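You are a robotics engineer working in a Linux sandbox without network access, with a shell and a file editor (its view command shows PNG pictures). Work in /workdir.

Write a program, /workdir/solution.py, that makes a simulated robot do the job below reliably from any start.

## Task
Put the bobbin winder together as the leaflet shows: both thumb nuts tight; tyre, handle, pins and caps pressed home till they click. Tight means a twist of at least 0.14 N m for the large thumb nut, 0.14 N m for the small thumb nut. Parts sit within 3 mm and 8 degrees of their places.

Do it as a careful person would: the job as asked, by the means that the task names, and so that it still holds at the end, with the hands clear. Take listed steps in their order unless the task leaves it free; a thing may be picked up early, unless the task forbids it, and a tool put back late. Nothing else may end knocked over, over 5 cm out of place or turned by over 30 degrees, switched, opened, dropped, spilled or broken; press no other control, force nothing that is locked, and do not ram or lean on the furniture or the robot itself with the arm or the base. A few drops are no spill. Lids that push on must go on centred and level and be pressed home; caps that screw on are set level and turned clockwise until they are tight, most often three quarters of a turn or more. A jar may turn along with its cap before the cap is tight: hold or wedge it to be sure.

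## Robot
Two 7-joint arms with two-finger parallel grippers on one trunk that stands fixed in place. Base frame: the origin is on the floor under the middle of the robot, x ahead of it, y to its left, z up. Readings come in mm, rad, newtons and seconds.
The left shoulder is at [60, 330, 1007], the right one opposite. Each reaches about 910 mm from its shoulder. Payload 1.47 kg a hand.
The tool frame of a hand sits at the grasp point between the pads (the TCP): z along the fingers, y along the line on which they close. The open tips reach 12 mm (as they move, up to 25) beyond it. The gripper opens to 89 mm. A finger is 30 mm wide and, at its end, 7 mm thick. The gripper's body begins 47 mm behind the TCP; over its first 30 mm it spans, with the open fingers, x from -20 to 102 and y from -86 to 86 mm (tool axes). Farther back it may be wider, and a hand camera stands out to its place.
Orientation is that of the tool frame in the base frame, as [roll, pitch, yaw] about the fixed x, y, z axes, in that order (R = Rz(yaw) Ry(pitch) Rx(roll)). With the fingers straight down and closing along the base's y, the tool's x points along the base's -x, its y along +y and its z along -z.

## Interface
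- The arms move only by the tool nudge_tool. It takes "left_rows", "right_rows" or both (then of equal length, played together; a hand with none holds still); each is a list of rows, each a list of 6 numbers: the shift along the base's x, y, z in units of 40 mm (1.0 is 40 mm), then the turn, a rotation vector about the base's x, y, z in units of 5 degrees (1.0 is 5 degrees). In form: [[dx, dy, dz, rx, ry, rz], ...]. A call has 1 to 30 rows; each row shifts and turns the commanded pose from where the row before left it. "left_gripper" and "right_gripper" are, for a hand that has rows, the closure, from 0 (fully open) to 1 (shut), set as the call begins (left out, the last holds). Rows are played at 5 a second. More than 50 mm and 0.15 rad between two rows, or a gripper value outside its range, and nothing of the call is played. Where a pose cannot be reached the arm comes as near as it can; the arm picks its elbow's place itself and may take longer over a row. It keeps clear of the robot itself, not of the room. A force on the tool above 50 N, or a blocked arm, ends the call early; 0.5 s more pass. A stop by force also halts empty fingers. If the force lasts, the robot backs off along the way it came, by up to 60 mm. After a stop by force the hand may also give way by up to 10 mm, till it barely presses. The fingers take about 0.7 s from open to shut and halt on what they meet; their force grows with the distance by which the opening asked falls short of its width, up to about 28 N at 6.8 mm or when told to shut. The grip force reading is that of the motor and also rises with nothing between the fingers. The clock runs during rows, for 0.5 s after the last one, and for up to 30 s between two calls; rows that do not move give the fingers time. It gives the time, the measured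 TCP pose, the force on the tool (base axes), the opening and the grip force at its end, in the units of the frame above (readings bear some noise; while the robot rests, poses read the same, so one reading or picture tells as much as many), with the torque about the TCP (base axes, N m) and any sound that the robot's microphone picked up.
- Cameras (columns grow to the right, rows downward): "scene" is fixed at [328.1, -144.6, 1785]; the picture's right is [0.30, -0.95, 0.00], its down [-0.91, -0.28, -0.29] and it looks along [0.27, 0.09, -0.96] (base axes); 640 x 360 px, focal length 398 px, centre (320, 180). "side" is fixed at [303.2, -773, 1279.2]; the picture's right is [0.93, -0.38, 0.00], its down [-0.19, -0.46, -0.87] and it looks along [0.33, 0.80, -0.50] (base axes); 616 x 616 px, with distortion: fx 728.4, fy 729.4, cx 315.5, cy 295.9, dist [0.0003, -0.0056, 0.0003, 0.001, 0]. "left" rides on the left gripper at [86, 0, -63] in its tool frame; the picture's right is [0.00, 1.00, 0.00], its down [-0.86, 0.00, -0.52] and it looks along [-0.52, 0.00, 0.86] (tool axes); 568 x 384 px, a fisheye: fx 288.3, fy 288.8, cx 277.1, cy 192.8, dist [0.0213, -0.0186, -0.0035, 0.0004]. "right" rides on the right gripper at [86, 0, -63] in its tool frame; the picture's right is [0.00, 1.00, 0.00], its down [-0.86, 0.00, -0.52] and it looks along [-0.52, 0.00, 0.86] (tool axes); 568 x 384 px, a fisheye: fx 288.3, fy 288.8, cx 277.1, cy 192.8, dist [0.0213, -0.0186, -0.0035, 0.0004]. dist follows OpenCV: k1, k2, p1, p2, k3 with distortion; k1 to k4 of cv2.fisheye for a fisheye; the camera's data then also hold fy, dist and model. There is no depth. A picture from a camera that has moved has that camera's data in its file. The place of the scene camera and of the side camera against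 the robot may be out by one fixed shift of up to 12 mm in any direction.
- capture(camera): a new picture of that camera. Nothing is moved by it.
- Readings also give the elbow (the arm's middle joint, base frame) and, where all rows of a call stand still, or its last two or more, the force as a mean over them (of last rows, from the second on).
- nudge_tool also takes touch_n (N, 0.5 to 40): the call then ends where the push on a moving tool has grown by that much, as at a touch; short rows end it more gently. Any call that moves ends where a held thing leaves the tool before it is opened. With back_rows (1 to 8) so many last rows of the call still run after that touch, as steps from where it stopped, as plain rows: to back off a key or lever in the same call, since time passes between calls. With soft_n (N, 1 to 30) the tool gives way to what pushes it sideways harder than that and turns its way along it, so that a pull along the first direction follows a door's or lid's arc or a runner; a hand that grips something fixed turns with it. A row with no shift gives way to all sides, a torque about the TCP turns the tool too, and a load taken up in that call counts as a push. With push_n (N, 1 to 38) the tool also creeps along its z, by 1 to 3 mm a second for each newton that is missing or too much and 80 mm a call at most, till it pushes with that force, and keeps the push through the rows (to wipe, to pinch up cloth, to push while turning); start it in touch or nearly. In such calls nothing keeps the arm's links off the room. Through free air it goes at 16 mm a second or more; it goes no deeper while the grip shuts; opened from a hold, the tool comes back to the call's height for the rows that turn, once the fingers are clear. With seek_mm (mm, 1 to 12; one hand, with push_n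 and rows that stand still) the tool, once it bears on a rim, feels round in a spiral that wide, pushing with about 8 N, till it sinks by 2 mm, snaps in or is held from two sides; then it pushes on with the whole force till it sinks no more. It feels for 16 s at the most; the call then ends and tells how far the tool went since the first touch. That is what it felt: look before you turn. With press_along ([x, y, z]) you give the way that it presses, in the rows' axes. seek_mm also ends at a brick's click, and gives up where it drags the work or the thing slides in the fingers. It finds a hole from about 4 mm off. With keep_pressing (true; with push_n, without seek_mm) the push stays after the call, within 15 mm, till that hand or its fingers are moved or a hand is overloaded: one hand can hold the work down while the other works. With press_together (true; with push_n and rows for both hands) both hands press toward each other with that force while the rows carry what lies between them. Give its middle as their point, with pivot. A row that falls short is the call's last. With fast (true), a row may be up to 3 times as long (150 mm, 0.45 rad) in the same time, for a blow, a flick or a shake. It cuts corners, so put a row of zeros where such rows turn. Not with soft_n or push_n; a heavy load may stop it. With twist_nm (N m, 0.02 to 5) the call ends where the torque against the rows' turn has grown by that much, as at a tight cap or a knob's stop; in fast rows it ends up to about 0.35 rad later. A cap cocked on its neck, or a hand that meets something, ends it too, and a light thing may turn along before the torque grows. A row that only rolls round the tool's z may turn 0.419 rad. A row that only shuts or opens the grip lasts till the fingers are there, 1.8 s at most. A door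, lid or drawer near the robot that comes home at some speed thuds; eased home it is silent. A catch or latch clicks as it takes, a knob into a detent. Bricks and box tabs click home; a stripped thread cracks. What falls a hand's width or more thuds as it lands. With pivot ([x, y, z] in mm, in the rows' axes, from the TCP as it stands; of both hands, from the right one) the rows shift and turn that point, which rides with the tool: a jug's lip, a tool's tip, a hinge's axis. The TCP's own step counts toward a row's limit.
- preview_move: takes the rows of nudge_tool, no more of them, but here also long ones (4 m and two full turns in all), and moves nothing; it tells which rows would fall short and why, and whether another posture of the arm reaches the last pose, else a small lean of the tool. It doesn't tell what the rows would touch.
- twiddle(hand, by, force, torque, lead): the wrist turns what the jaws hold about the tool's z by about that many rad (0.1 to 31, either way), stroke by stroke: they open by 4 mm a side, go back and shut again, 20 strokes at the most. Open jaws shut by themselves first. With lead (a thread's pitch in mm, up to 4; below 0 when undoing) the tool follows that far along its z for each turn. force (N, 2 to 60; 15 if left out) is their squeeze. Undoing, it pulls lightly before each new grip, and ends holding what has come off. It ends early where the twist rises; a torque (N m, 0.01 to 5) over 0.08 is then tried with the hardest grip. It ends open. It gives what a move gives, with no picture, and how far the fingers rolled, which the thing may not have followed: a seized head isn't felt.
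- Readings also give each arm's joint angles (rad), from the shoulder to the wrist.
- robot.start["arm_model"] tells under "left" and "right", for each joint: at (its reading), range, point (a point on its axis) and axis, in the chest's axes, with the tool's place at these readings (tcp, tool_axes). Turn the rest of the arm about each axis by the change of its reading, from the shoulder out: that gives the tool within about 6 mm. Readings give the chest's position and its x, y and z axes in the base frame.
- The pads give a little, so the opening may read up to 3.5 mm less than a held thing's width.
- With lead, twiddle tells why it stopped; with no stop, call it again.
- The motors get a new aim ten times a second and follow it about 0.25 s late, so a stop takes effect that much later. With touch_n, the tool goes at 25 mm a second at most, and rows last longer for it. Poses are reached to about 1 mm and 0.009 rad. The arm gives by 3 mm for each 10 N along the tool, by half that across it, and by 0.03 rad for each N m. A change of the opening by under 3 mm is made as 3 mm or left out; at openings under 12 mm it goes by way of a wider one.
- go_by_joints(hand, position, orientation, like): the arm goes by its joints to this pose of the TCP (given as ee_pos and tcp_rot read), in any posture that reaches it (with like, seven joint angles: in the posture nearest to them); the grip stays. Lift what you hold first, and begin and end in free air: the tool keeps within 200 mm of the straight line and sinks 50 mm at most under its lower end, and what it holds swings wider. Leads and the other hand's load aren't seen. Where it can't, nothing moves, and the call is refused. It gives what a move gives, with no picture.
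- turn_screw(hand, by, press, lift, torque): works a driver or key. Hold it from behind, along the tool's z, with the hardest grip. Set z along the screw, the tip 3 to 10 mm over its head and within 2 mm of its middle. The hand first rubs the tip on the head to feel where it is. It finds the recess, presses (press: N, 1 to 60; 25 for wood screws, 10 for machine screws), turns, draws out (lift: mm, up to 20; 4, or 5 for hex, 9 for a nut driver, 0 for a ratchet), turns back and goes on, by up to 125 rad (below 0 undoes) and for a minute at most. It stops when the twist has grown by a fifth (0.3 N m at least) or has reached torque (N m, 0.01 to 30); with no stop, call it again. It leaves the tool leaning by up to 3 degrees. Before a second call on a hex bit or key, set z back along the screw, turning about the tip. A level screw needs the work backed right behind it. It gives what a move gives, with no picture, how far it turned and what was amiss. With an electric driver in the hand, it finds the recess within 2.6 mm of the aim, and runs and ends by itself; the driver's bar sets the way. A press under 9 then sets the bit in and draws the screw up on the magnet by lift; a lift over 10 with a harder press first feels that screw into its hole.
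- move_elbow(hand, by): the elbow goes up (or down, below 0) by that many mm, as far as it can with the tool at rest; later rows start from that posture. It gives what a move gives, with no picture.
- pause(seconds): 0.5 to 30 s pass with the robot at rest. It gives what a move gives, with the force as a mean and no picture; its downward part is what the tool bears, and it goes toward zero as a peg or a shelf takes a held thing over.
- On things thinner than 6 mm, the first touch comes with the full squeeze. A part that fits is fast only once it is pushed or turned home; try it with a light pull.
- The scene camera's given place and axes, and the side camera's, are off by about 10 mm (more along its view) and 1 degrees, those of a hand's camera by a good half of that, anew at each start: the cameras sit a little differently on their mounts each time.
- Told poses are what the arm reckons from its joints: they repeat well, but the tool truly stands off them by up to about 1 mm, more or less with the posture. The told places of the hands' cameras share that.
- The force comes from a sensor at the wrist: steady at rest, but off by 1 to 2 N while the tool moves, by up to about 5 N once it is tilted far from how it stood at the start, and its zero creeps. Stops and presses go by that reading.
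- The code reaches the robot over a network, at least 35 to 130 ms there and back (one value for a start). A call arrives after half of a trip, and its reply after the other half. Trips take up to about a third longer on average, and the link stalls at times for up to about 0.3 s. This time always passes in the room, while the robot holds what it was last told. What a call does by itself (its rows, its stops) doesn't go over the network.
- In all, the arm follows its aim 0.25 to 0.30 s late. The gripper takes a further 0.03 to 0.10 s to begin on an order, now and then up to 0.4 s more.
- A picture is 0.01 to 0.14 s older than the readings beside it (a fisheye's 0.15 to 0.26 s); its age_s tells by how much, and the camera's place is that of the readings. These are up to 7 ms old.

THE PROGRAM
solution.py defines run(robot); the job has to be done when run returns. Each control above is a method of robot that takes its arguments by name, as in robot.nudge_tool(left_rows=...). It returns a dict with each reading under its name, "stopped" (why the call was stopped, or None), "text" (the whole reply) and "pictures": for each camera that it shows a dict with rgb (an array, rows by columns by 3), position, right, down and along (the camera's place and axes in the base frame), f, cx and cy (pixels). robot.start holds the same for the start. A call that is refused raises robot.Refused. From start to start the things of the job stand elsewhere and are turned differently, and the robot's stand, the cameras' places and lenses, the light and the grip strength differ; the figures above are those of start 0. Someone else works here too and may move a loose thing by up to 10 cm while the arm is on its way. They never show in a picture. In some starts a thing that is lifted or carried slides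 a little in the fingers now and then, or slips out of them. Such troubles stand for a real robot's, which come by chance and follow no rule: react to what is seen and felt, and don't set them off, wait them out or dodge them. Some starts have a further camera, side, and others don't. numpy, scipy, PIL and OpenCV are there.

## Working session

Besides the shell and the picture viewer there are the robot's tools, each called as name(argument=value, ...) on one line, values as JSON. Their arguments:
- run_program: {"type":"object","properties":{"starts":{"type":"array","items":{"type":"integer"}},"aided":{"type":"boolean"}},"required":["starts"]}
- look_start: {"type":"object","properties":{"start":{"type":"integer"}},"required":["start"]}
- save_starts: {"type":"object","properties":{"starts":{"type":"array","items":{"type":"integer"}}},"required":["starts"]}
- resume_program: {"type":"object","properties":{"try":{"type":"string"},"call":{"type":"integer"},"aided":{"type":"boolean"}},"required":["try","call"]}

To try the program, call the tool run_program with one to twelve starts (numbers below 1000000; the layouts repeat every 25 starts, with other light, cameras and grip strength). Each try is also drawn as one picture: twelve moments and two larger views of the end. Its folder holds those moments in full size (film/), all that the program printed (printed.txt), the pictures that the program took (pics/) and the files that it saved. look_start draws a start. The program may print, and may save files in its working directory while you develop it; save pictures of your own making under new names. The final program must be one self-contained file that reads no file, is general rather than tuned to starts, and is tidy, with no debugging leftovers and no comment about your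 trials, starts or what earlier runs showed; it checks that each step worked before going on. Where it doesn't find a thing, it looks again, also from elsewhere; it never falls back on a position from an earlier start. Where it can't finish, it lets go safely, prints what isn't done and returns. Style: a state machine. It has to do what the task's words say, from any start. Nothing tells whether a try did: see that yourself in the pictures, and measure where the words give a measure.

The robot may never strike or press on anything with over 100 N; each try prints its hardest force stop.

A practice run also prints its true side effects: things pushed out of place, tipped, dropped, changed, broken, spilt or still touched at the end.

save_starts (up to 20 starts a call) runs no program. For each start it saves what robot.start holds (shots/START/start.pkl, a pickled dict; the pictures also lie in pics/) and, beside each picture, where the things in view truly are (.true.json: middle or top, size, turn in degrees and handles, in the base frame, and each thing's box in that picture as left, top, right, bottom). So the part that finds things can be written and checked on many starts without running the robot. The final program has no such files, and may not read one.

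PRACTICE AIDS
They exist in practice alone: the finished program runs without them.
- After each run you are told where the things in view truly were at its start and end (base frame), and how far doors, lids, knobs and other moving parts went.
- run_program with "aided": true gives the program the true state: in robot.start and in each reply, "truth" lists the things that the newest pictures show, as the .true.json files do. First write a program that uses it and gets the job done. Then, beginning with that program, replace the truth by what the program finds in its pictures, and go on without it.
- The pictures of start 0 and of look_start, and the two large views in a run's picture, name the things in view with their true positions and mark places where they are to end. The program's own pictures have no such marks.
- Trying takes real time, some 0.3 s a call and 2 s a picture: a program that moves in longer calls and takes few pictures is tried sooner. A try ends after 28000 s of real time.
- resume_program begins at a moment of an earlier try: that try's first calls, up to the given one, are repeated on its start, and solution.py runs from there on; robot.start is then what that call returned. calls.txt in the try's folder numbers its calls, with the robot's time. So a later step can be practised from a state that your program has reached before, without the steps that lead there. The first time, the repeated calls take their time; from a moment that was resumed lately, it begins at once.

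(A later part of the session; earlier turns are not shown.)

View /workdir/start0/pics/000_side.png

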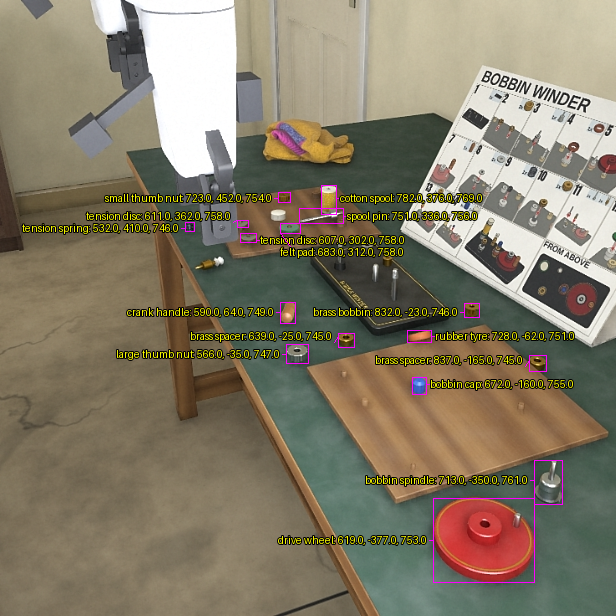

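run_program(starts=[3,4,5,6,7,8,9,10,11], aided=true)

```text
start 3: the program ran to its end; ended at 152 s after 128 calls; force stops 0; side effects: none; picture: runs/007_start3/film.png
truly, at the start (base frame, mm): brass spacer middle [613.0, -12.0, 745.0], turned 63.0 degrees; brass spacer middle [830.0, 112.0, 745.0], turned 41.0 degrees; bobbin spindle middle [623.0, 108.0, 761.0], turned -121.0 degrees; brass bobbin middle [595.0, -350.0, 746.0], turned 106.0 degrees; drive wheel middle [720.0, -304.0, 761.0], turned -159.0 degrees; tension disc middle [597.0, 289.0, 758.0], turned -88.0 degrees; tension disc middle [596.0, 349.0, 758.0], turned -88.0 degrees; tension spring middle [747.0, 322.0, 754.0], turned 114.0 degrees; felt pad middle [672.0, 306.0, 758.0], turned -88.0 degrees; cotton spool middle [765.0, 379.0, 769.0], turned -88.0 degrees; rubber tyre middle [522.0, -288.0, 744.0], turned -13.0 degrees; bobbin cap middle [672.0, -160.0, 755.0], turned -90.0 degrees; large thumb nut middle [679.0, -394.0, 747.0], turned -112.0 degrees; crank handle middle [609.0, 60.0, 748.0], turned -99.0 degrees; small thumb nut middle [634.0, 544.0, 746.0], turned -7.0 degrees; spool pin middle [781.0, 250.0, 751.0], turned -29.0 degrees
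truly, at the end (base frame, mm): brass spacer middle [613.0, -12.0, 745.0], turned 63.0 degrees; brass spacer middle [830.0, 112.0, 745.0], turned 41.0 degrees; bobbin spindle middle [623.0, 108.0, 761.0], turned -121.0 degrees; brass bobbin middle [595.0, -350.0, 746.0], turned 106.0 degrees; drive wheel middle [720.0, -304.0, 761.0], turned -159.0 degrees; tension disc middle [597.0, 289.0, 758.0], turned -88.0 degrees; tension disc middle [596.0, 349.0, 758.0], turned -88.0 degrees; tension spring middle [747.0, 322.0, 754.0], turned 114.0 degrees; felt pad middle [672.0, 306.0, 758.0], turned -88.0 degrees; cotton spool middle [765.0, 379.0, 769.0], turned -88.0 degrees; rubber tyre middle [522.0, -288.0, 744.0], turned -13.0 degrees; bobbin cap middle [672.0, -160.0, 755.0], turned -90.0 degrees; large thumb nut middle [679.0, -394.0, 747.0], turned -112.0 degrees; crank handle middle [609.0, 60.0, 748.0], turned -99.0 degrees; small thumb nut middle [634.0, 544.0, 746.0], turned -7.0 degrees; spool pin middle [781.0, 250.0, 751.0], turned -29.0 degrees
base [738.  92. 756.] 0.0 0.19387177
left [ 1.32  6.39 -6.34  0.1  -0.01 -0.08] [736.85  90.27 756.88] -0.14321055763017548 True 0.33480167388916016
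right [-0.68 -1.41 -0.92  0.2   0.23  0.3 ] [736.56  90.22 756.25] -0.17891247700057214 True 0.27355432510375977

start 4: the program ran to its end; ended at 152 s after 128 calls; force stops 0; side effects: none; picture: runs/007_start4/film.png
truly, at the start (base frame, mm): brass spacer middle [698.0, -404.0, 753.0], turned -134.0 degrees; brass spacer middle [525.0, -239.0, 745.0], turned 9.0 degrees; bobbin spindle middle [564.0, -132.0, 761.0], turned -35.0 degrees; brass bobbin middle [584.0, -469.0, 746.0], turned -96.0 degrees; drive wheel middle [803.0, -390.0, 761.0], turned 39.0 degrees; tension disc middle [602.0, 180.0, 758.0], turned -90.0 degrees; tension disc middle [602.0, 240.0, 758.0], turned -90.0 degrees; tension spring middle [532.0, 229.0, 746.0], turned 179.0 degrees; felt pad middle [677.0, 195.0, 758.0], turned -90.0 degrees; cotton spool middle [772.0, 265.0, 769.0], turned -90.0 degrees; rubber tyre middle [559.0, -389.0, 749.0], turned 59.0 degrees; bobbin cap middle [672.0, -260.0, 755.0], turned -90.0 degrees; large thumb nut middle [619.0, -261.0, 755.0], turned 143.0 degrees; crank handle middle [697.0, -202.0, 757.0], turned 128.0 degrees; small thumb nut middle [722.0, 190.0, 754.0], turned -62.0 degrees; spool pin middle [624.0, 457.0, 748.0], turned 9.0 degrees
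truly, at the end (base frame, mm): brass spacer middle [698.0, -404.0, 753.0], turned -134.0 degrees; brass spacer middle [525.0, -239.0, 745.0], turned 9.0 degrees; bobbin spindle middle [564.0, -132.0, 761.0], turned -35.0 degrees; brass bobbin middle [584.0, -469.0, 746.0], turned -96.0 degrees; drive wheel middle [803.0, -390.0, 761.0], turned 39.0 degrees; tension disc middle [602.0, 180.0, 758.0], turned -90.0 degrees; tension disc middle [602.0, 240.0, 758.0], turned -90.0 degrees; tension spring middle [532.0, 229.0, 746.0], turned 179.0 degrees; felt pad middle [677.0, 195.0, 758.0], turned -90.0 degrees; cotton spool middle [772.0, 265.0, 769.0], turned -90.0 degrees; rubber tyre middle [559.0, -389.0, 749.0], turned 59.0 degrees; bobbin cap middle [672.0, -260.0, 755.0], turned -90.0 degrees; large thumb nut middle [619.0, -261.0, 755.0], turned 143.0 degrees; crank handle middle [697.0, -202.0, 757.0], turned 128.0 degrees; small thumb nut middle [722.0, 190.0, 754.0], turned -62.0 degrees; spool pin middle [624.0, 457.0, 748.0], turned 9.0 degrees
base [736. -10. 756.] 0.0 0.23045185
left [ 3.05 -0.46  4.32 -0.12 -0.48 -0.04] [736.65  -9.9  756.96] -0.02669124207070333 True 0.4168667793273926
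right [ 1.77  0.79 -2.28  0.17  0.03  0.31] [736.14  -9.32 757.89] -0.09089866153591553 True 0.24995207786560059

start 5: the program ran to its end; ended at 152 s after 128 calls; force stops 0; side effects: none; picture: runs/007_start5/film.png
truly, at the start (base frame, mm): brass spacer middle [547.0, -117.0, 745.0], turned 172.0 degrees; brass spacer middle [607.0, -64.0, 745.0], turned -110.0 degrees; bobbin spindle middle [817.0, -268.0, 769.0], turned 51.0 degrees; brass bobbin middle [725.0, -150.0, 750.0], turned -177.0 degrees; drive wheel middle [690.0, -374.0, 761.0], turned -180.0 degrees; tension disc middle [602.0, 180.0, 758.0], turned -90.0 degrees; tension disc middle [602.0, 240.0, 758.0], turned -90.0 degrees; tension spring middle [540.0, 16.0, 746.0], turned 156.0 degrees; felt pad middle [677.0, 195.0, 758.0], turned -90.0 degrees; cotton spool middle [772.0, 265.0, 769.0], turned -90.0 degrees; rubber tyre middle [624.0, -501.0, 744.0], turned 56.0 degrees; bobbin cap middle [672.0, -260.0, 755.0], turned -90.0 degrees; large thumb nut middle [616.0, -282.0, 755.0], turned 61.0 degrees; crank handle middle [527.0, -176.0, 748.0], turned 101.0 degrees; small thumb nut middle [836.0, 348.0, 749.0], turned -16.0 degrees; spool pin middle [811.0, 445.0, 748.0], turned -55.0 degrees
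truly, at the end (base frame, mm): brass spacer middle [547.0, -117.0, 745.0], turned 172.0 degrees; brass spacer middle [607.0, -64.0, 745.0], turned -110.0 degrees; bobbin spindle middle [817.0, -268.0, 769.0], turned 51.0 degrees; brass bobbin middle [725.0, -150.0, 750.0], turned -177.0 degrees; drive wheel middle [690.0, -374.0, 761.0], turned -180.0 degrees; tension disc middle [602.0, 180.0, 758.0], turned -90.0 degrees; tension disc middle [602.0, 240.0, 758.0], turned -90.0 degrees; tension spring middle [540.0, 16.0, 746.0], turned 156.0 degrees; felt pad middle [677.0, 195.0, 758.0], turned -90.0 degrees; cotton spool middle [772.0, 265.0, 769.0], turned -90.0 degrees; rubber tyre middle [624.0, -501.0, 744.0], turned 56.0 degrees; bobbin cap middle [672.0, -260.0, 755.0], turned -90.0 degrees; large thumb nut middle [616.0, -282.0, 755.0], turned 61.0 degrees; crank handle middle [527.0, -176.0, 748.0], turned 101.0 degrees; small thumb nut middle [836.0, 348.0, 749.0], turned -16.0 degrees; spool pin middle [811.0, 445.0, 748.0], turned -55.0 degrees
base [734.  -6. 756.] 0.0 0.1829659
left [ 2.11 -1.94  0.05  0.43 -0.13  0.26] [736.83  -9.07 757.18] 0.07243313782273382 True 0.24550294876098633
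right [ 3.49  1.53 11.06  0.37 -0.    0.99] [736.44  -9.5  756.97] -0.14891769518194084 True 0.2535817623138428

start 6: the program ran to its end; ended at 154 s after 128 calls; force stops 0; side effects: none; picture: runs/007_start6/film.png
truly, at the start (base frame, mm): brass spacer middle [642.0, -225.0, 753.0], turned -70.0 degrees; brass spacer middle [630.0, -84.0, 745.0], turned 11.0 degrees; bobbin spindle middle [812.0, -171.0, 769.0], turned -128.0 degrees; brass bobbin middle [519.0, -251.0, 746.0], turned -41.0 degrees; drive wheel middle [682.0, -397.0, 761.0], turned 88.0 degrees; tension disc middle [591.0, 220.0, 758.0], turned -99.0 degrees; tension disc middle [600.0, 279.0, 758.0], turned -99.0 degrees; tension spring middle [600.0, 38.0, 746.0], turned 35.0 degrees; felt pad middle [667.0, 223.0, 758.0], turned -99.0 degrees; cotton spool middle [772.0, 278.0, 769.0], turned -99.0 degrees; rubber tyre middle [541.0, -120.0, 744.0], turned 132.0 degrees; bobbin cap middle [672.0, -260.0, 755.0], turned -90.0 degrees; large thumb nut middle [530.0, -327.0, 747.0], turned -151.0 degrees; crank handle middle [512.0, -42.0, 749.0], turned -148.0 degrees; small thumb nut middle [514.0, 403.0, 746.0], turned -68.0 degrees; spool pin middle [833.0, 402.0, 751.0], turned 139.0 degrees
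truly, at the end (base frame, mm): brass spacer middle [642.0, -225.0, 753.0], turned -70.0 degrees; brass spacer middle [630.0, -84.0, 745.0], turned 11.0 degrees; bobbin spindle middle [812.0, -171.0, 769.0], turned -128.0 degrees; brass bobbin middle [519.0, -251.0, 746.0], turned -41.0 degrees; drive wheel middle [682.0, -397.0, 761.0], turned 88.0 degrees; tension disc middle [591.0, 220.0, 758.0], turned -99.0 degrees; tension disc middle [600.0, 279.0, 758.0], turned -99.0 degrees; tension spring middle [600.0, 38.0, 746.0], turned 35.0 degrees; felt pad middle [667.0, 223.0, 758.0], turned -99.0 degrees; cotton spool middle [772.0, 278.0, 769.0], turned -99.0 degrees; rubber tyre middle [541.0, -120.0, 744.0], turned 132.0 degrees; bobbin cap middle [672.0, -260.0, 755.0], turned -90.0 degrees; large thumb nut middle [530.0, -327.0, 747.0], turned -151.0 degrees; crank handle middle [512.0, -42.0, 749.0], turned -148.0 degrees; small thumb nut middle [514.0, 403.0, 746.0], turned -68.0 degrees; spool pin middle [833.0, 402.0, 751.0], turned 139.0 degrees
base [742. -16. 756.] 0.0 0.14457141
left [-6.79  0.23  2.46 -0.41  0.22  0.44] [736.86 -10.17 756.99] -0.07048128591040308 True 0.25075602531433105
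right [ 3.35  5.11  1.75 -0.43  0.32  1.09] [736.8   -9.91 757.37] -0.1857503884723965 True 0.24863195419311523

start 7: the program ran to its end; ended at 155 s after 128 calls; force stops 0; side effects: none; picture: runs/007_start7/film.png
truly, at the start (base frame, mm): brass spacer middle [556.0, -286.0, 749.0], turned 98.0 degrees; brass spacer middle [595.0, 93.0, 745.0], turned 100.0 degrees; bobbin spindle middle [716.0, -194.0, 769.0], turned -26.0 degrees; brass bobbin middle [656.0, -311.0, 754.0], turned -99.0 degrees; drive wheel middle [806.0, -367.0, 761.0], turned 153.0 degrees; tension disc middle [618.0, 182.0, 758.0], turned -86.0 degrees; tension disc middle [613.0, 242.0, 758.0], turned -86.0 degrees; tension spring middle [740.0, 324.0, 754.0], turned 16.0 degrees; felt pad middle [692.0, 203.0, 758.0], turned -86.0 degrees; cotton spool middle [781.0, 280.0, 769.0], turned -86.0 degrees; rubber tyre middle [586.0, -92.0, 744.0], turned -153.0 degrees; bobbin cap middle [672.0, -260.0, 755.0], turned -90.0 degrees; large thumb nut middle [617.0, -205.0, 755.0], turned 68.0 degrees; crank handle middle [643.0, -80.0, 748.0], turned -161.0 degrees; small thumb nut middle [758.0, 408.0, 749.0], turned 40.0 degrees; spool pin middle [593.0, 371.0, 754.0], turned 32.0 degrees
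truly, at the end (base frame, mm): brass spacer middle [556.0, -286.0, 749.0], turned 98.0 degrees; brass spacer middle [595.0, 93.0, 745.0], turned 100.0 degrees; bobbin spindle middle [716.0, -194.0, 769.0], turned -26.0 degrees; brass bobbin middle [656.0, -311.0, 754.0], turned -99.0 degrees; drive wheel middle [806.0, -367.0, 761.0], turned 153.0 degrees; tension disc middle [618.0, 182.0, 758.0], turned -86.0 degrees; tension disc middle [613.0, 242.0, 758.0], turned -86.0 degrees; tension spring middle [740.0, 324.0, 754.0], turned 16.0 degrees; felt pad middle [692.0, 203.0, 758.0], turned -86.0 degrees; cotton spool middle [781.0, 280.0, 769.0], turned -86.0 degrees; rubber tyre middle [586.0, -92.0, 744.0], turned -153.0 degrees; bobbin cap middle [672.0, -260.0, 755.0], turned -90.0 degrees; large thumb nut middle [617.0, -205.0, 755.0], turned 68.0 degrees; crank handle middle [643.0, -80.0, 748.0], turned -161.0 degrees; small thumb nut middle [758.0, 408.0, 749.0], turned 40.0 degrees; spool pin middle [593.0, 371.0, 754.0], turned 32.0 degrees
base [734. -14. 756.] 0.0 0.22684619
left [-1.98 -3.29  7.31  0.08  0.12 -0.16] [736.9   -9.99 756.39] -0.03837904891405596 True 0.24504852294921875
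right [-1.62 -1.3  -0.01  0.08 -0.34 -0.04] [736.71 -10.63 757.35] -0.21042210344443268 True 0.2727952003479004

start 8: the program ran to its end; ended at 152 s after 128 calls; force stops 0; side effects: none; picture: runs/007_start8/film.png
truly, at the start (base frame, mm): brass spacer middle [632.0, -347.0, 753.0], turned 30.0 degrees; brass spacer middle [636.0, -169.0, 753.0], turned 37.0 degrees; bobbin spindle middle [502.0, -20.0, 761.0], turned 81.0 degrees; brass bobbin middle [524.0, -78.0, 746.0], turned -6.0 degrees; drive wheel middle [500.0, -325.0, 759.0], turned -134.0 degrees; tension disc middle [552.0, 230.0, 758.0], turned -90.0 degrees; tension disc middle [552.0, 290.0, 758.0], turned -90.0 degrees; tension spring middle [565.0, 384.0, 754.0], turned -84.0 degrees; felt pad middle [627.0, 245.0, 758.0], turned -90.0 degrees; cotton spool middle [722.0, 315.0, 769.0], turned -90.0 degrees; rubber tyre middle [806.0, -201.0, 744.0], turned -2.0 degrees; bobbin cap middle [622.0, -210.0, 755.0], turned -90.0 degrees; large thumb nut middle [535.0, -146.0, 755.0], turned -84.0 degrees; crank handle middle [740.0, -213.0, 756.0], turned -137.0 degrees; small thumb nut middle [686.0, 198.0, 754.0], turned -146.0 degrees; spool pin middle [846.0, 313.0, 748.0], turned -160.0 degrees
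truly, at the end (base frame, mm): brass spacer middle [632.0, -347.0, 753.0], turned 30.0 degrees; brass spacer middle [636.0, -169.0, 753.0], turned 37.0 degrees; bobbin spindle middle [502.0, -20.0, 761.0], turned 81.0 degrees; brass bobbin middle [524.0, -78.0, 746.0], turned -6.0 degrees; drive wheel middle [500.0, -325.0, 759.0], turned -134.0 degrees; tension disc middle [552.0, 230.0, 758.0], turned -90.0 degrees; tension disc middle [552.0, 290.0, 758.0], turned -90.0 degrees; tension spring middle [565.0, 384.0, 754.0], turned -84.0 degrees; felt pad middle [627.0, 245.0, 758.0], turned -90.0 degrees; cotton spool middle [722.0, 315.0, 769.0], turned -90.0 degrees; rubber tyre middle [806.0, -201.0, 744.0], turned -2.0 degrees; bobbin cap middle [622.0, -210.0, 755.0], turned -90.0 degrees; large thumb nut middle [535.0, -146.0, 755.0], turned -84.0 degrees; crank handle middle [740.0, -213.0, 756.0], turned -137.0 degrees; small thumb nut middle [686.0, 198.0, 754.0], turned -146.0 degrees; spool pin middle [846.0, 313.0, 748.0], turned -160.0 degrees
base [686.  42. 756.] 0.0 0.12534107
left [ 0.11  1.67  0.49 -0.4  -0.1   0.15] [687.69  40.98 757.15] 0.34150154377986475 True 0.27544689178466797
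right [-3.54 -0.16 -0.04  0.26  0.45 -0.12] [686.39  40.8  757.73] 0.24837101881567616 True 0.2646913528442383

start 9: the program ran to its end; ended at 148 s after 128 calls; force stops 0; side effects: none; picture: runs/007_start9/film.png
truly, at the start (base frame, mm): brass spacer middle [681.0, -288.0, 753.0], turned -97.0 degrees; brass spacer middle [659.0, -327.0, 745.0], turned 76.0 degrees; bobbin spindle middle [539.0, -156.0, 761.0], turned -140.0 degrees; brass bobbin middle [840.0, -24.0, 746.0], turned -95.0 degrees; drive wheel middle [844.0, -205.0, 759.0], turned -121.0 degrees; tension disc middle [589.0, 282.0, 758.0], turned -94.0 degrees; tension disc middle [593.0, 341.0, 758.0], turned -94.0 degrees; tension spring middle [643.0, 517.0, 746.0], turned -153.0 degrees; felt pad middle [664.0, 292.0, 758.0], turned -94.0 degrees; cotton spool middle [764.0, 355.0, 769.0], turned -94.0 degrees; rubber tyre middle [722.0, -238.0, 752.0], turned -121.0 degrees; bobbin cap middle [672.0, -160.0, 755.0], turned -90.0 degrees; large thumb nut middle [558.0, -36.0, 747.0], turned -155.0 degrees; crank handle middle [715.0, -94.0, 756.0], turned -66.0 degrees; small thumb nut middle [796.0, 284.0, 754.0], turned 109.0 degrees; spool pin middle [709.0, 299.0, 756.0], turned -90.0 degrees
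truly, at the end (base frame, mm): brass spacer middle [681.0, -288.0, 753.0], turned -97.0 degrees; brass spacer middle [659.0, -327.0, 745.0], turned 76.0 degrees; bobbin spindle middle [539.0, -156.0, 761.0], turned -140.0 degrees; brass bobbin middle [840.0, -24.0, 746.0], turned -95.0 degrees; drive wheel middle [844.0, -205.0, 759.0], turned -121.0 degrees; tension disc middle [589.0, 282.0, 758.0], turned -94.0 degrees; tension disc middle [593.0, 341.0, 758.0], turned -94.0 degrees; tension spring middle [643.0, 517.0, 746.0], turned -153.0 degrees; felt pad middle [664.0, 292.0, 758.0], turned -94.0 degrees; cotton spool middle [764.0, 355.0, 769.0], turned -94.0 degrees; rubber tyre middle [722.0, -238.0, 752.0], turned -121.0 degrees; bobbin cap middle [672.0, -160.0, 755.0], turned -90.0 degrees; large thumb nut middle [558.0, -36.0, 747.0], turned -155.0 degrees; crank handle middle [715.0, -94.0, 756.0], turned -66.0 degrees; small thumb nut middle [796.0, 284.0, 754.0], turned 109.0 degrees; spool pin middle [709.0, 299.0, 756.0], turned -90.0 degrees
base [738.  94. 756.] 0.0 0.1558291
left [-3.19 -0.32  0.    0.18  0.76 -0.2 ] [737.46  90.74 757.33] 0.02759551402366407 True 0.35650062561035156
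right [ 3.77  1.61 -3.6  -0.22  0.13  0.34] [736.73  90.31 757.06] -0.17403887180582628 True 0.2901456356048584

start 10: the program ran to its end; ended at 155 s after 128 calls; force stops 0; side effects: none; picture: runs/007_start10/film.png
truly, at the start (base frame, mm): brass spacer middle [625.0, 29.0, 745.0], turned 18.0 degrees; brass spacer middle [535.0, 44.0, 745.0], turned -27.0 degrees; bobbin spindle middle [565.0, -177.0, 761.0], turned 48.0 degrees; brass bobbin middle [587.0, -519.0, 746.0], turned -142.0 degrees; drive wheel middle [755.0, -452.0, 761.0], turned -71.0 degrees; tension disc middle [602.0, 130.0, 758.0], turned -90.0 degrees; tension disc middle [602.0, 190.0, 758.0], turned -90.0 degrees; tension spring middle [532.0, 157.0, 746.0], turned -176.0 degrees; felt pad middle [677.0, 145.0, 758.0], turned -90.0 degrees; cotton spool middle [772.0, 215.0, 769.0], turned -90.0 degrees; rubber tyre middle [560.0, -341.0, 750.0], turned -108.0 degrees; bobbin cap middle [672.0, -310.0, 755.0], turned -90.0 degrees; large thumb nut middle [509.0, -183.0, 747.0], turned -134.0 degrees; crank handle middle [543.0, -251.0, 748.0], turned -85.0 degrees; small thumb nut middle [685.0, 413.0, 746.0], turned -82.0 degrees; spool pin middle [579.0, -86.0, 748.0], turned -161.0 degrees
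truly, at the end (base frame, mm): brass spacer middle [625.0, 29.0, 745.0], turned 18.0 degrees; brass spacer middle [535.0, 44.0, 745.0], turned -27.0 degrees; bobbin spindle middle [565.0, -177.0, 761.0], turned 48.0 degrees; brass bobbin middle [587.0, -519.0, 746.0], turned -142.0 degrees; drive wheel middle [755.0, -452.0, 761.0], turned -71.0 degrees; tension disc middle [602.0, 130.0, 758.0], turned -90.0 degrees; tension disc middle [602.0, 190.0, 758.0], turned -90.0 degrees; tension spring middle [532.0, 157.0, 746.0], turned -176.0 degrees; felt pad middle [677.0, 145.0, 758.0], turned -90.0 degrees; cotton spool middle [772.0, 215.0, 769.0], turned -90.0 degrees; rubber tyre middle [560.0, -341.0, 750.0], turned -108.0 degrees; bobbin cap middle [672.0, -310.0, 755.0], turned -90.0 degrees; large thumb nut middle [509.0, -183.0, 747.0], turned -134.0 degrees; crank handle middle [543.0, -251.0, 748.0], turned -85.0 degrees; small thumb nut middle [685.0, 413.0, 746.0], turned -82.0 degrees; spool pin middle [579.0, -86.0, 748.0], turned -161.0 degrees
base [734. -64. 756.] 0.0 0.22610253
left [-3.93  0.88  4.2   0.38 -0.12 -0.29] [736.6  -60.03 756.3 ] -0.11221565000202574 True 0.2571563720703125
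right [-0.31 -0.69 -0.38  0.22 -0.42  0.74] [736.73 -60.39 756.6 ] -0.21122726673335407 True 0.24435925483703613

start 11: the program ran to its end; ended at 161 s after 128 calls; force stops 0; side effects: none; picture: runs/007_start11/film.png
truly, at the start (base frame, mm): brass spacer middle [558.0, 18.0, 745.0], turned -83.0 degrees; brass spacer middle [591.0, 67.0, 745.0], turned 83.0 degrees; bobbin spindle middle [590.0, 200.0, 761.0], turned -124.0 degrees; brass bobbin middle [629.0, -318.0, 750.0], turned -1.0 degrees; drive wheel middle [829.0, -317.0, 760.0], turned 91.0 degrees; tension disc middle [608.0, 276.0, 758.0], turned -90.0 degrees; tension disc middle [608.0, 336.0, 758.0], turned -90.0 degrees; tension spring middle [648.0, 93.0, 746.0], turned 133.0 degrees; felt pad middle [683.0, 291.0, 758.0], turned -90.0 degrees; cotton spool middle [777.0, 362.0, 769.0], turned -90.0 degrees; rubber tyre middle [729.0, -290.0, 752.0], turned 175.0 degrees; bobbin cap middle [675.0, -169.0, 755.0], turned -94.0 degrees; large thumb nut middle [516.0, -307.0, 747.0], turned -173.0 degrees; crank handle middle [861.0, -207.0, 749.0], turned 144.0 degrees; small thumb nut middle [556.0, 566.0, 746.0], turned -95.0 degrees; spool pin middle [555.0, 303.0, 753.0], turned -113.0 degrees
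truly, at the end (base frame, mm): brass spacer middle [558.0, 18.0, 745.0], turned -83.0 degrees; brass spacer middle [591.0, 67.0, 745.0], turned 83.0 degrees; bobbin spindle middle [590.0, 200.0, 761.0], turned -124.0 degrees; brass bobbin middle [629.0, -318.0, 750.0], turned -1.0 degrees; drive wheel middle [829.0, -317.0, 760.0], turned 91.0 degrees; tension disc middle [608.0, 276.0, 758.0], turned -90.0 degrees; tension disc middle [608.0, 336.0, 758.0], turned -90.0 degrees; tension spring middle [648.0, 93.0, 746.0], turned 133.0 degrees; felt pad middle [683.0, 291.0, 758.0], turned -90.0 degrees; cotton spool middle [777.0, 362.0, 769.0], turned -90.0 degrees; rubber tyre middle [729.0, -290.0, 752.0], turned 175.0 degrees; bobbin cap middle [675.0, -169.0, 755.0], turned -94.0 degrees; large thumb nut middle [516.0, -307.0, 747.0], turned -173.0 degrees; crank handle middle [861.0, -207.0, 749.0], turned 144.0 degrees; small thumb nut middle [556.0, 566.0, 746.0], turned -95.0 degrees; spool pin middle [555.0, 303.0, 753.0], turned -113.0 degrees
base [738.  92. 756.] 4.0 0.15266576
left [ 4.73  4.27  0.53 -0.39  0.14  0.05] [736.66  90.33 757.27] -0.055201670560867167 True 0.27074527740478516
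right [-5.49 -1.49  8.82  0.43 -0.22  0.45] [737.02  90.02 757.04] -0.2622617299446535 True 0.2781543731689453
```

```bash
cd /workdir && ls runs/002_start0 runs/002_start0/pics runs/003_start0/pics runs/004_start0 | head -120; ls /tmp/*.png /tmp/*.pkl; cat dev/crops.py dev/cam0.py
```

```text
runs/002_start0:
calls.txt
film
film.png
pics
printed.txt
solution.py

runs/002_start0/pics:
000_left.json
000_left.png
000_right.json
000_right.png
000_scene.json
000_scene.png
000_side.json
000_side.png
003_right.json
003_right.png
006_right.json
006_right.png
008_right.json
008_right.png
010_right.json
010_right.png
012_right.json
012_right.png
015_right.json
015_right.png
017_right.json
017_right.png
021_right.json
021_right.png
023_right.json
023_right.png
025_right.json
025_right.png

runs/003_start0/pics:
000_left.json
000_left.png
000_right.json
000_right.png
000_scene.json
000_scene.png
000_side.json
000_side.png
006_side.json
006_side.png
007_scene.json
007_scene.png
012_left.json
012_left.png
014_left.json
014_left.png
017_left.json
017_left.png
019_left.json
019_left.png
021_left.json
021_left.png
023_left.json
023_left.png
026_left.json
026_left.png
028_left.json
028_left.png
034_right.json
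034_right.png
037_right.json
037_right.png
039_right.json
039_right.png
043_side.json
043_side.png
045_side.json
045_side.png
048_side.json
048_side.png
051_side.json
051_side.png
052_right.json
052_right.png
055_side.json
055_side.png

runs/004_start0:
calls.txt
film
film.png
log.pkl
pics
printed.txt
solution.py
/tmp/a.png
/tmp/b.png
/tmp/ba0.pkl
/tmp/ba1.pkl
/tmp/baseviews.pkl
/tmp/c.png
/tmp/leaf.png
/tmp/scenes0.png
/tmp/scenes1.png
import sys,pickle; sys.path.insert(0,'/workdir/dev')
from cam0 import *; from mont import mont
log=pickle.load(open('/workdir/runs/004_start0/log.pkl','rb'))
def crop(pic,P,half_mm,px=300):
    c=Cam(pic); d=np.array(P,float)-c.p; D=np.linalg.norm(d); z=d/D; x=np.cross(c.R[:,1],z); x/=np.linalg.norm(x); y=np.cross(z,x)
    g=np.linspace(-half_mm,half_mm,px); Q=np.array(P)+g[None,:,None]*x+g[:,None,None]*y
    uv=c.proj(Q).astype(np.float32)
    return cv2.remap(np.ascontiguousarray(pic['rgb'][...,::-1]),uv[...,0],uv[...,1],cv2.INTER_CUBIC)
if __name__=='__main__':
  for out,names in (('/tmp/a.png',dict(guide=35,spring=22,disc=25,felt=28,scap=28,snut=24)),('/tmp/b.png',dict(spool=36,pin=50,handle=30,lnut=25,spacer=22,tyre=26)),('/tmp/c.png',dict(bobbin=22,bcap=22,spindle=32,wheel=55))):
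    ims=[]
    for n,h in names.items():
        r=[crop(e[3],e[1],h,260) for e in log if e[0]==n]
        ims+=r+[np.zeros((260,260,3),np.uint8)]*(5-len(r))
    mont(ims,5,out)
import numpy as np, json, cv2
class Cam:
    def __init__(s,d):
        s.p=np.array(d['position'],float); s.R=np.array([d['right'],d['down'],d['along']],float).T
        u,_,v=np.linalg.svd(s.R); s.R=u@v
        s.f=np.array([d['f'],d.get('fy',d['f'])]); s.c=np.array([d['cx'],d['cy']]); s.k=np.array(d.get('dist',[0]*5),float); s.fish=d.get('model')=='fisheye'
    def proj(s,P):
        X=(np.asarray(P,float)-s.p)@s.R
        if s.fish:
            r=np.hypot(X[...,0],X[...,1])+1e-9; t=np.arctan2(r,X[...,2]); t2=t*t
            td=t*(1+t2*(s.k[0]+t2*(s.k[1]+t2*(s.k[2]+t2*s.k[3]))))
            return X[...,:2]*(td/r)[...,None]*s.f+s.c
        return X[...,:2]/X[...,2:]*s.f+s.c
    def ray(s,uv):
        x=(np.asarray(uv,float)-s.c)/s.f
        if s.fish:
            td=np.linalg.norm(x,axis=-1)+1e-9; t=td.copy()
            for _ in range(8):
                t2=t*t; t=td/(1+t2*(s.k[0]+t2*(s.k[1]+t2*(s.k[2]+t2*s.k[3]))))
            d=np.concatenate([x*(np.sin(t)/td)[...,None],np.cos(t)[...,None]],-1)
        else:
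            d=np.concatenate([x,np.ones_like(x[...,:1])],-1); d/=np.linalg.norm(d,axis=-1,keepdims=True)
        return d@s.R.T
    def onz(s,uv,z):
        d=s.ray(uv); return s.p+d*((z-s.p[2])/d[...,2:])
def load(path):
    c=Cam(json.load(open(path+'.json'))); c.bgr=cv2.imread(path+'.png'); return c
def ortho(c,x0,x1,y0,y1,z,res=1.0):
    xs=np.arange(x1,x0,-res); ys=np.arange(y1,y0,-res)
    P=np.stack(np.broadcast_arrays(xs[:,None],ys[None,:],z),-1)
    uv=c.proj(P).astype(np.float32)
    return cv2.remap(c.bgr,uv[...,0],uv[...,1],cv2.INTER_CUBIC)
```

View /tmp/leaf.png

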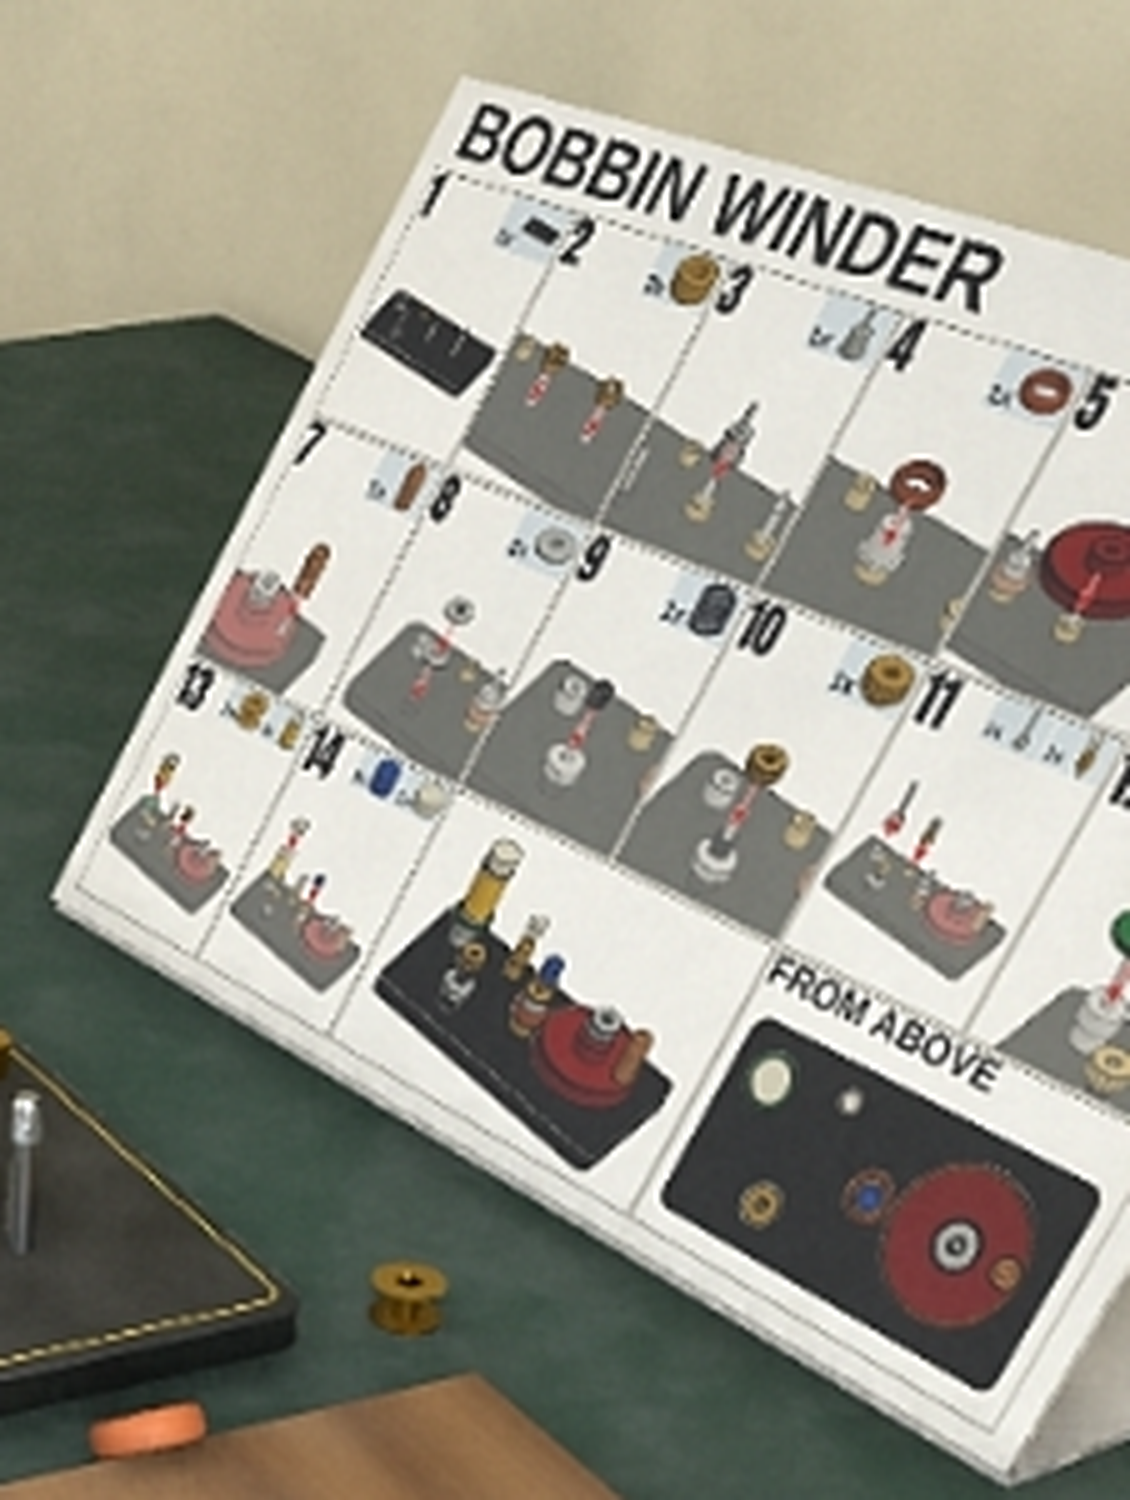

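```bash
cd /workdir/dev && python crops.py
```

```text
(no output)
```

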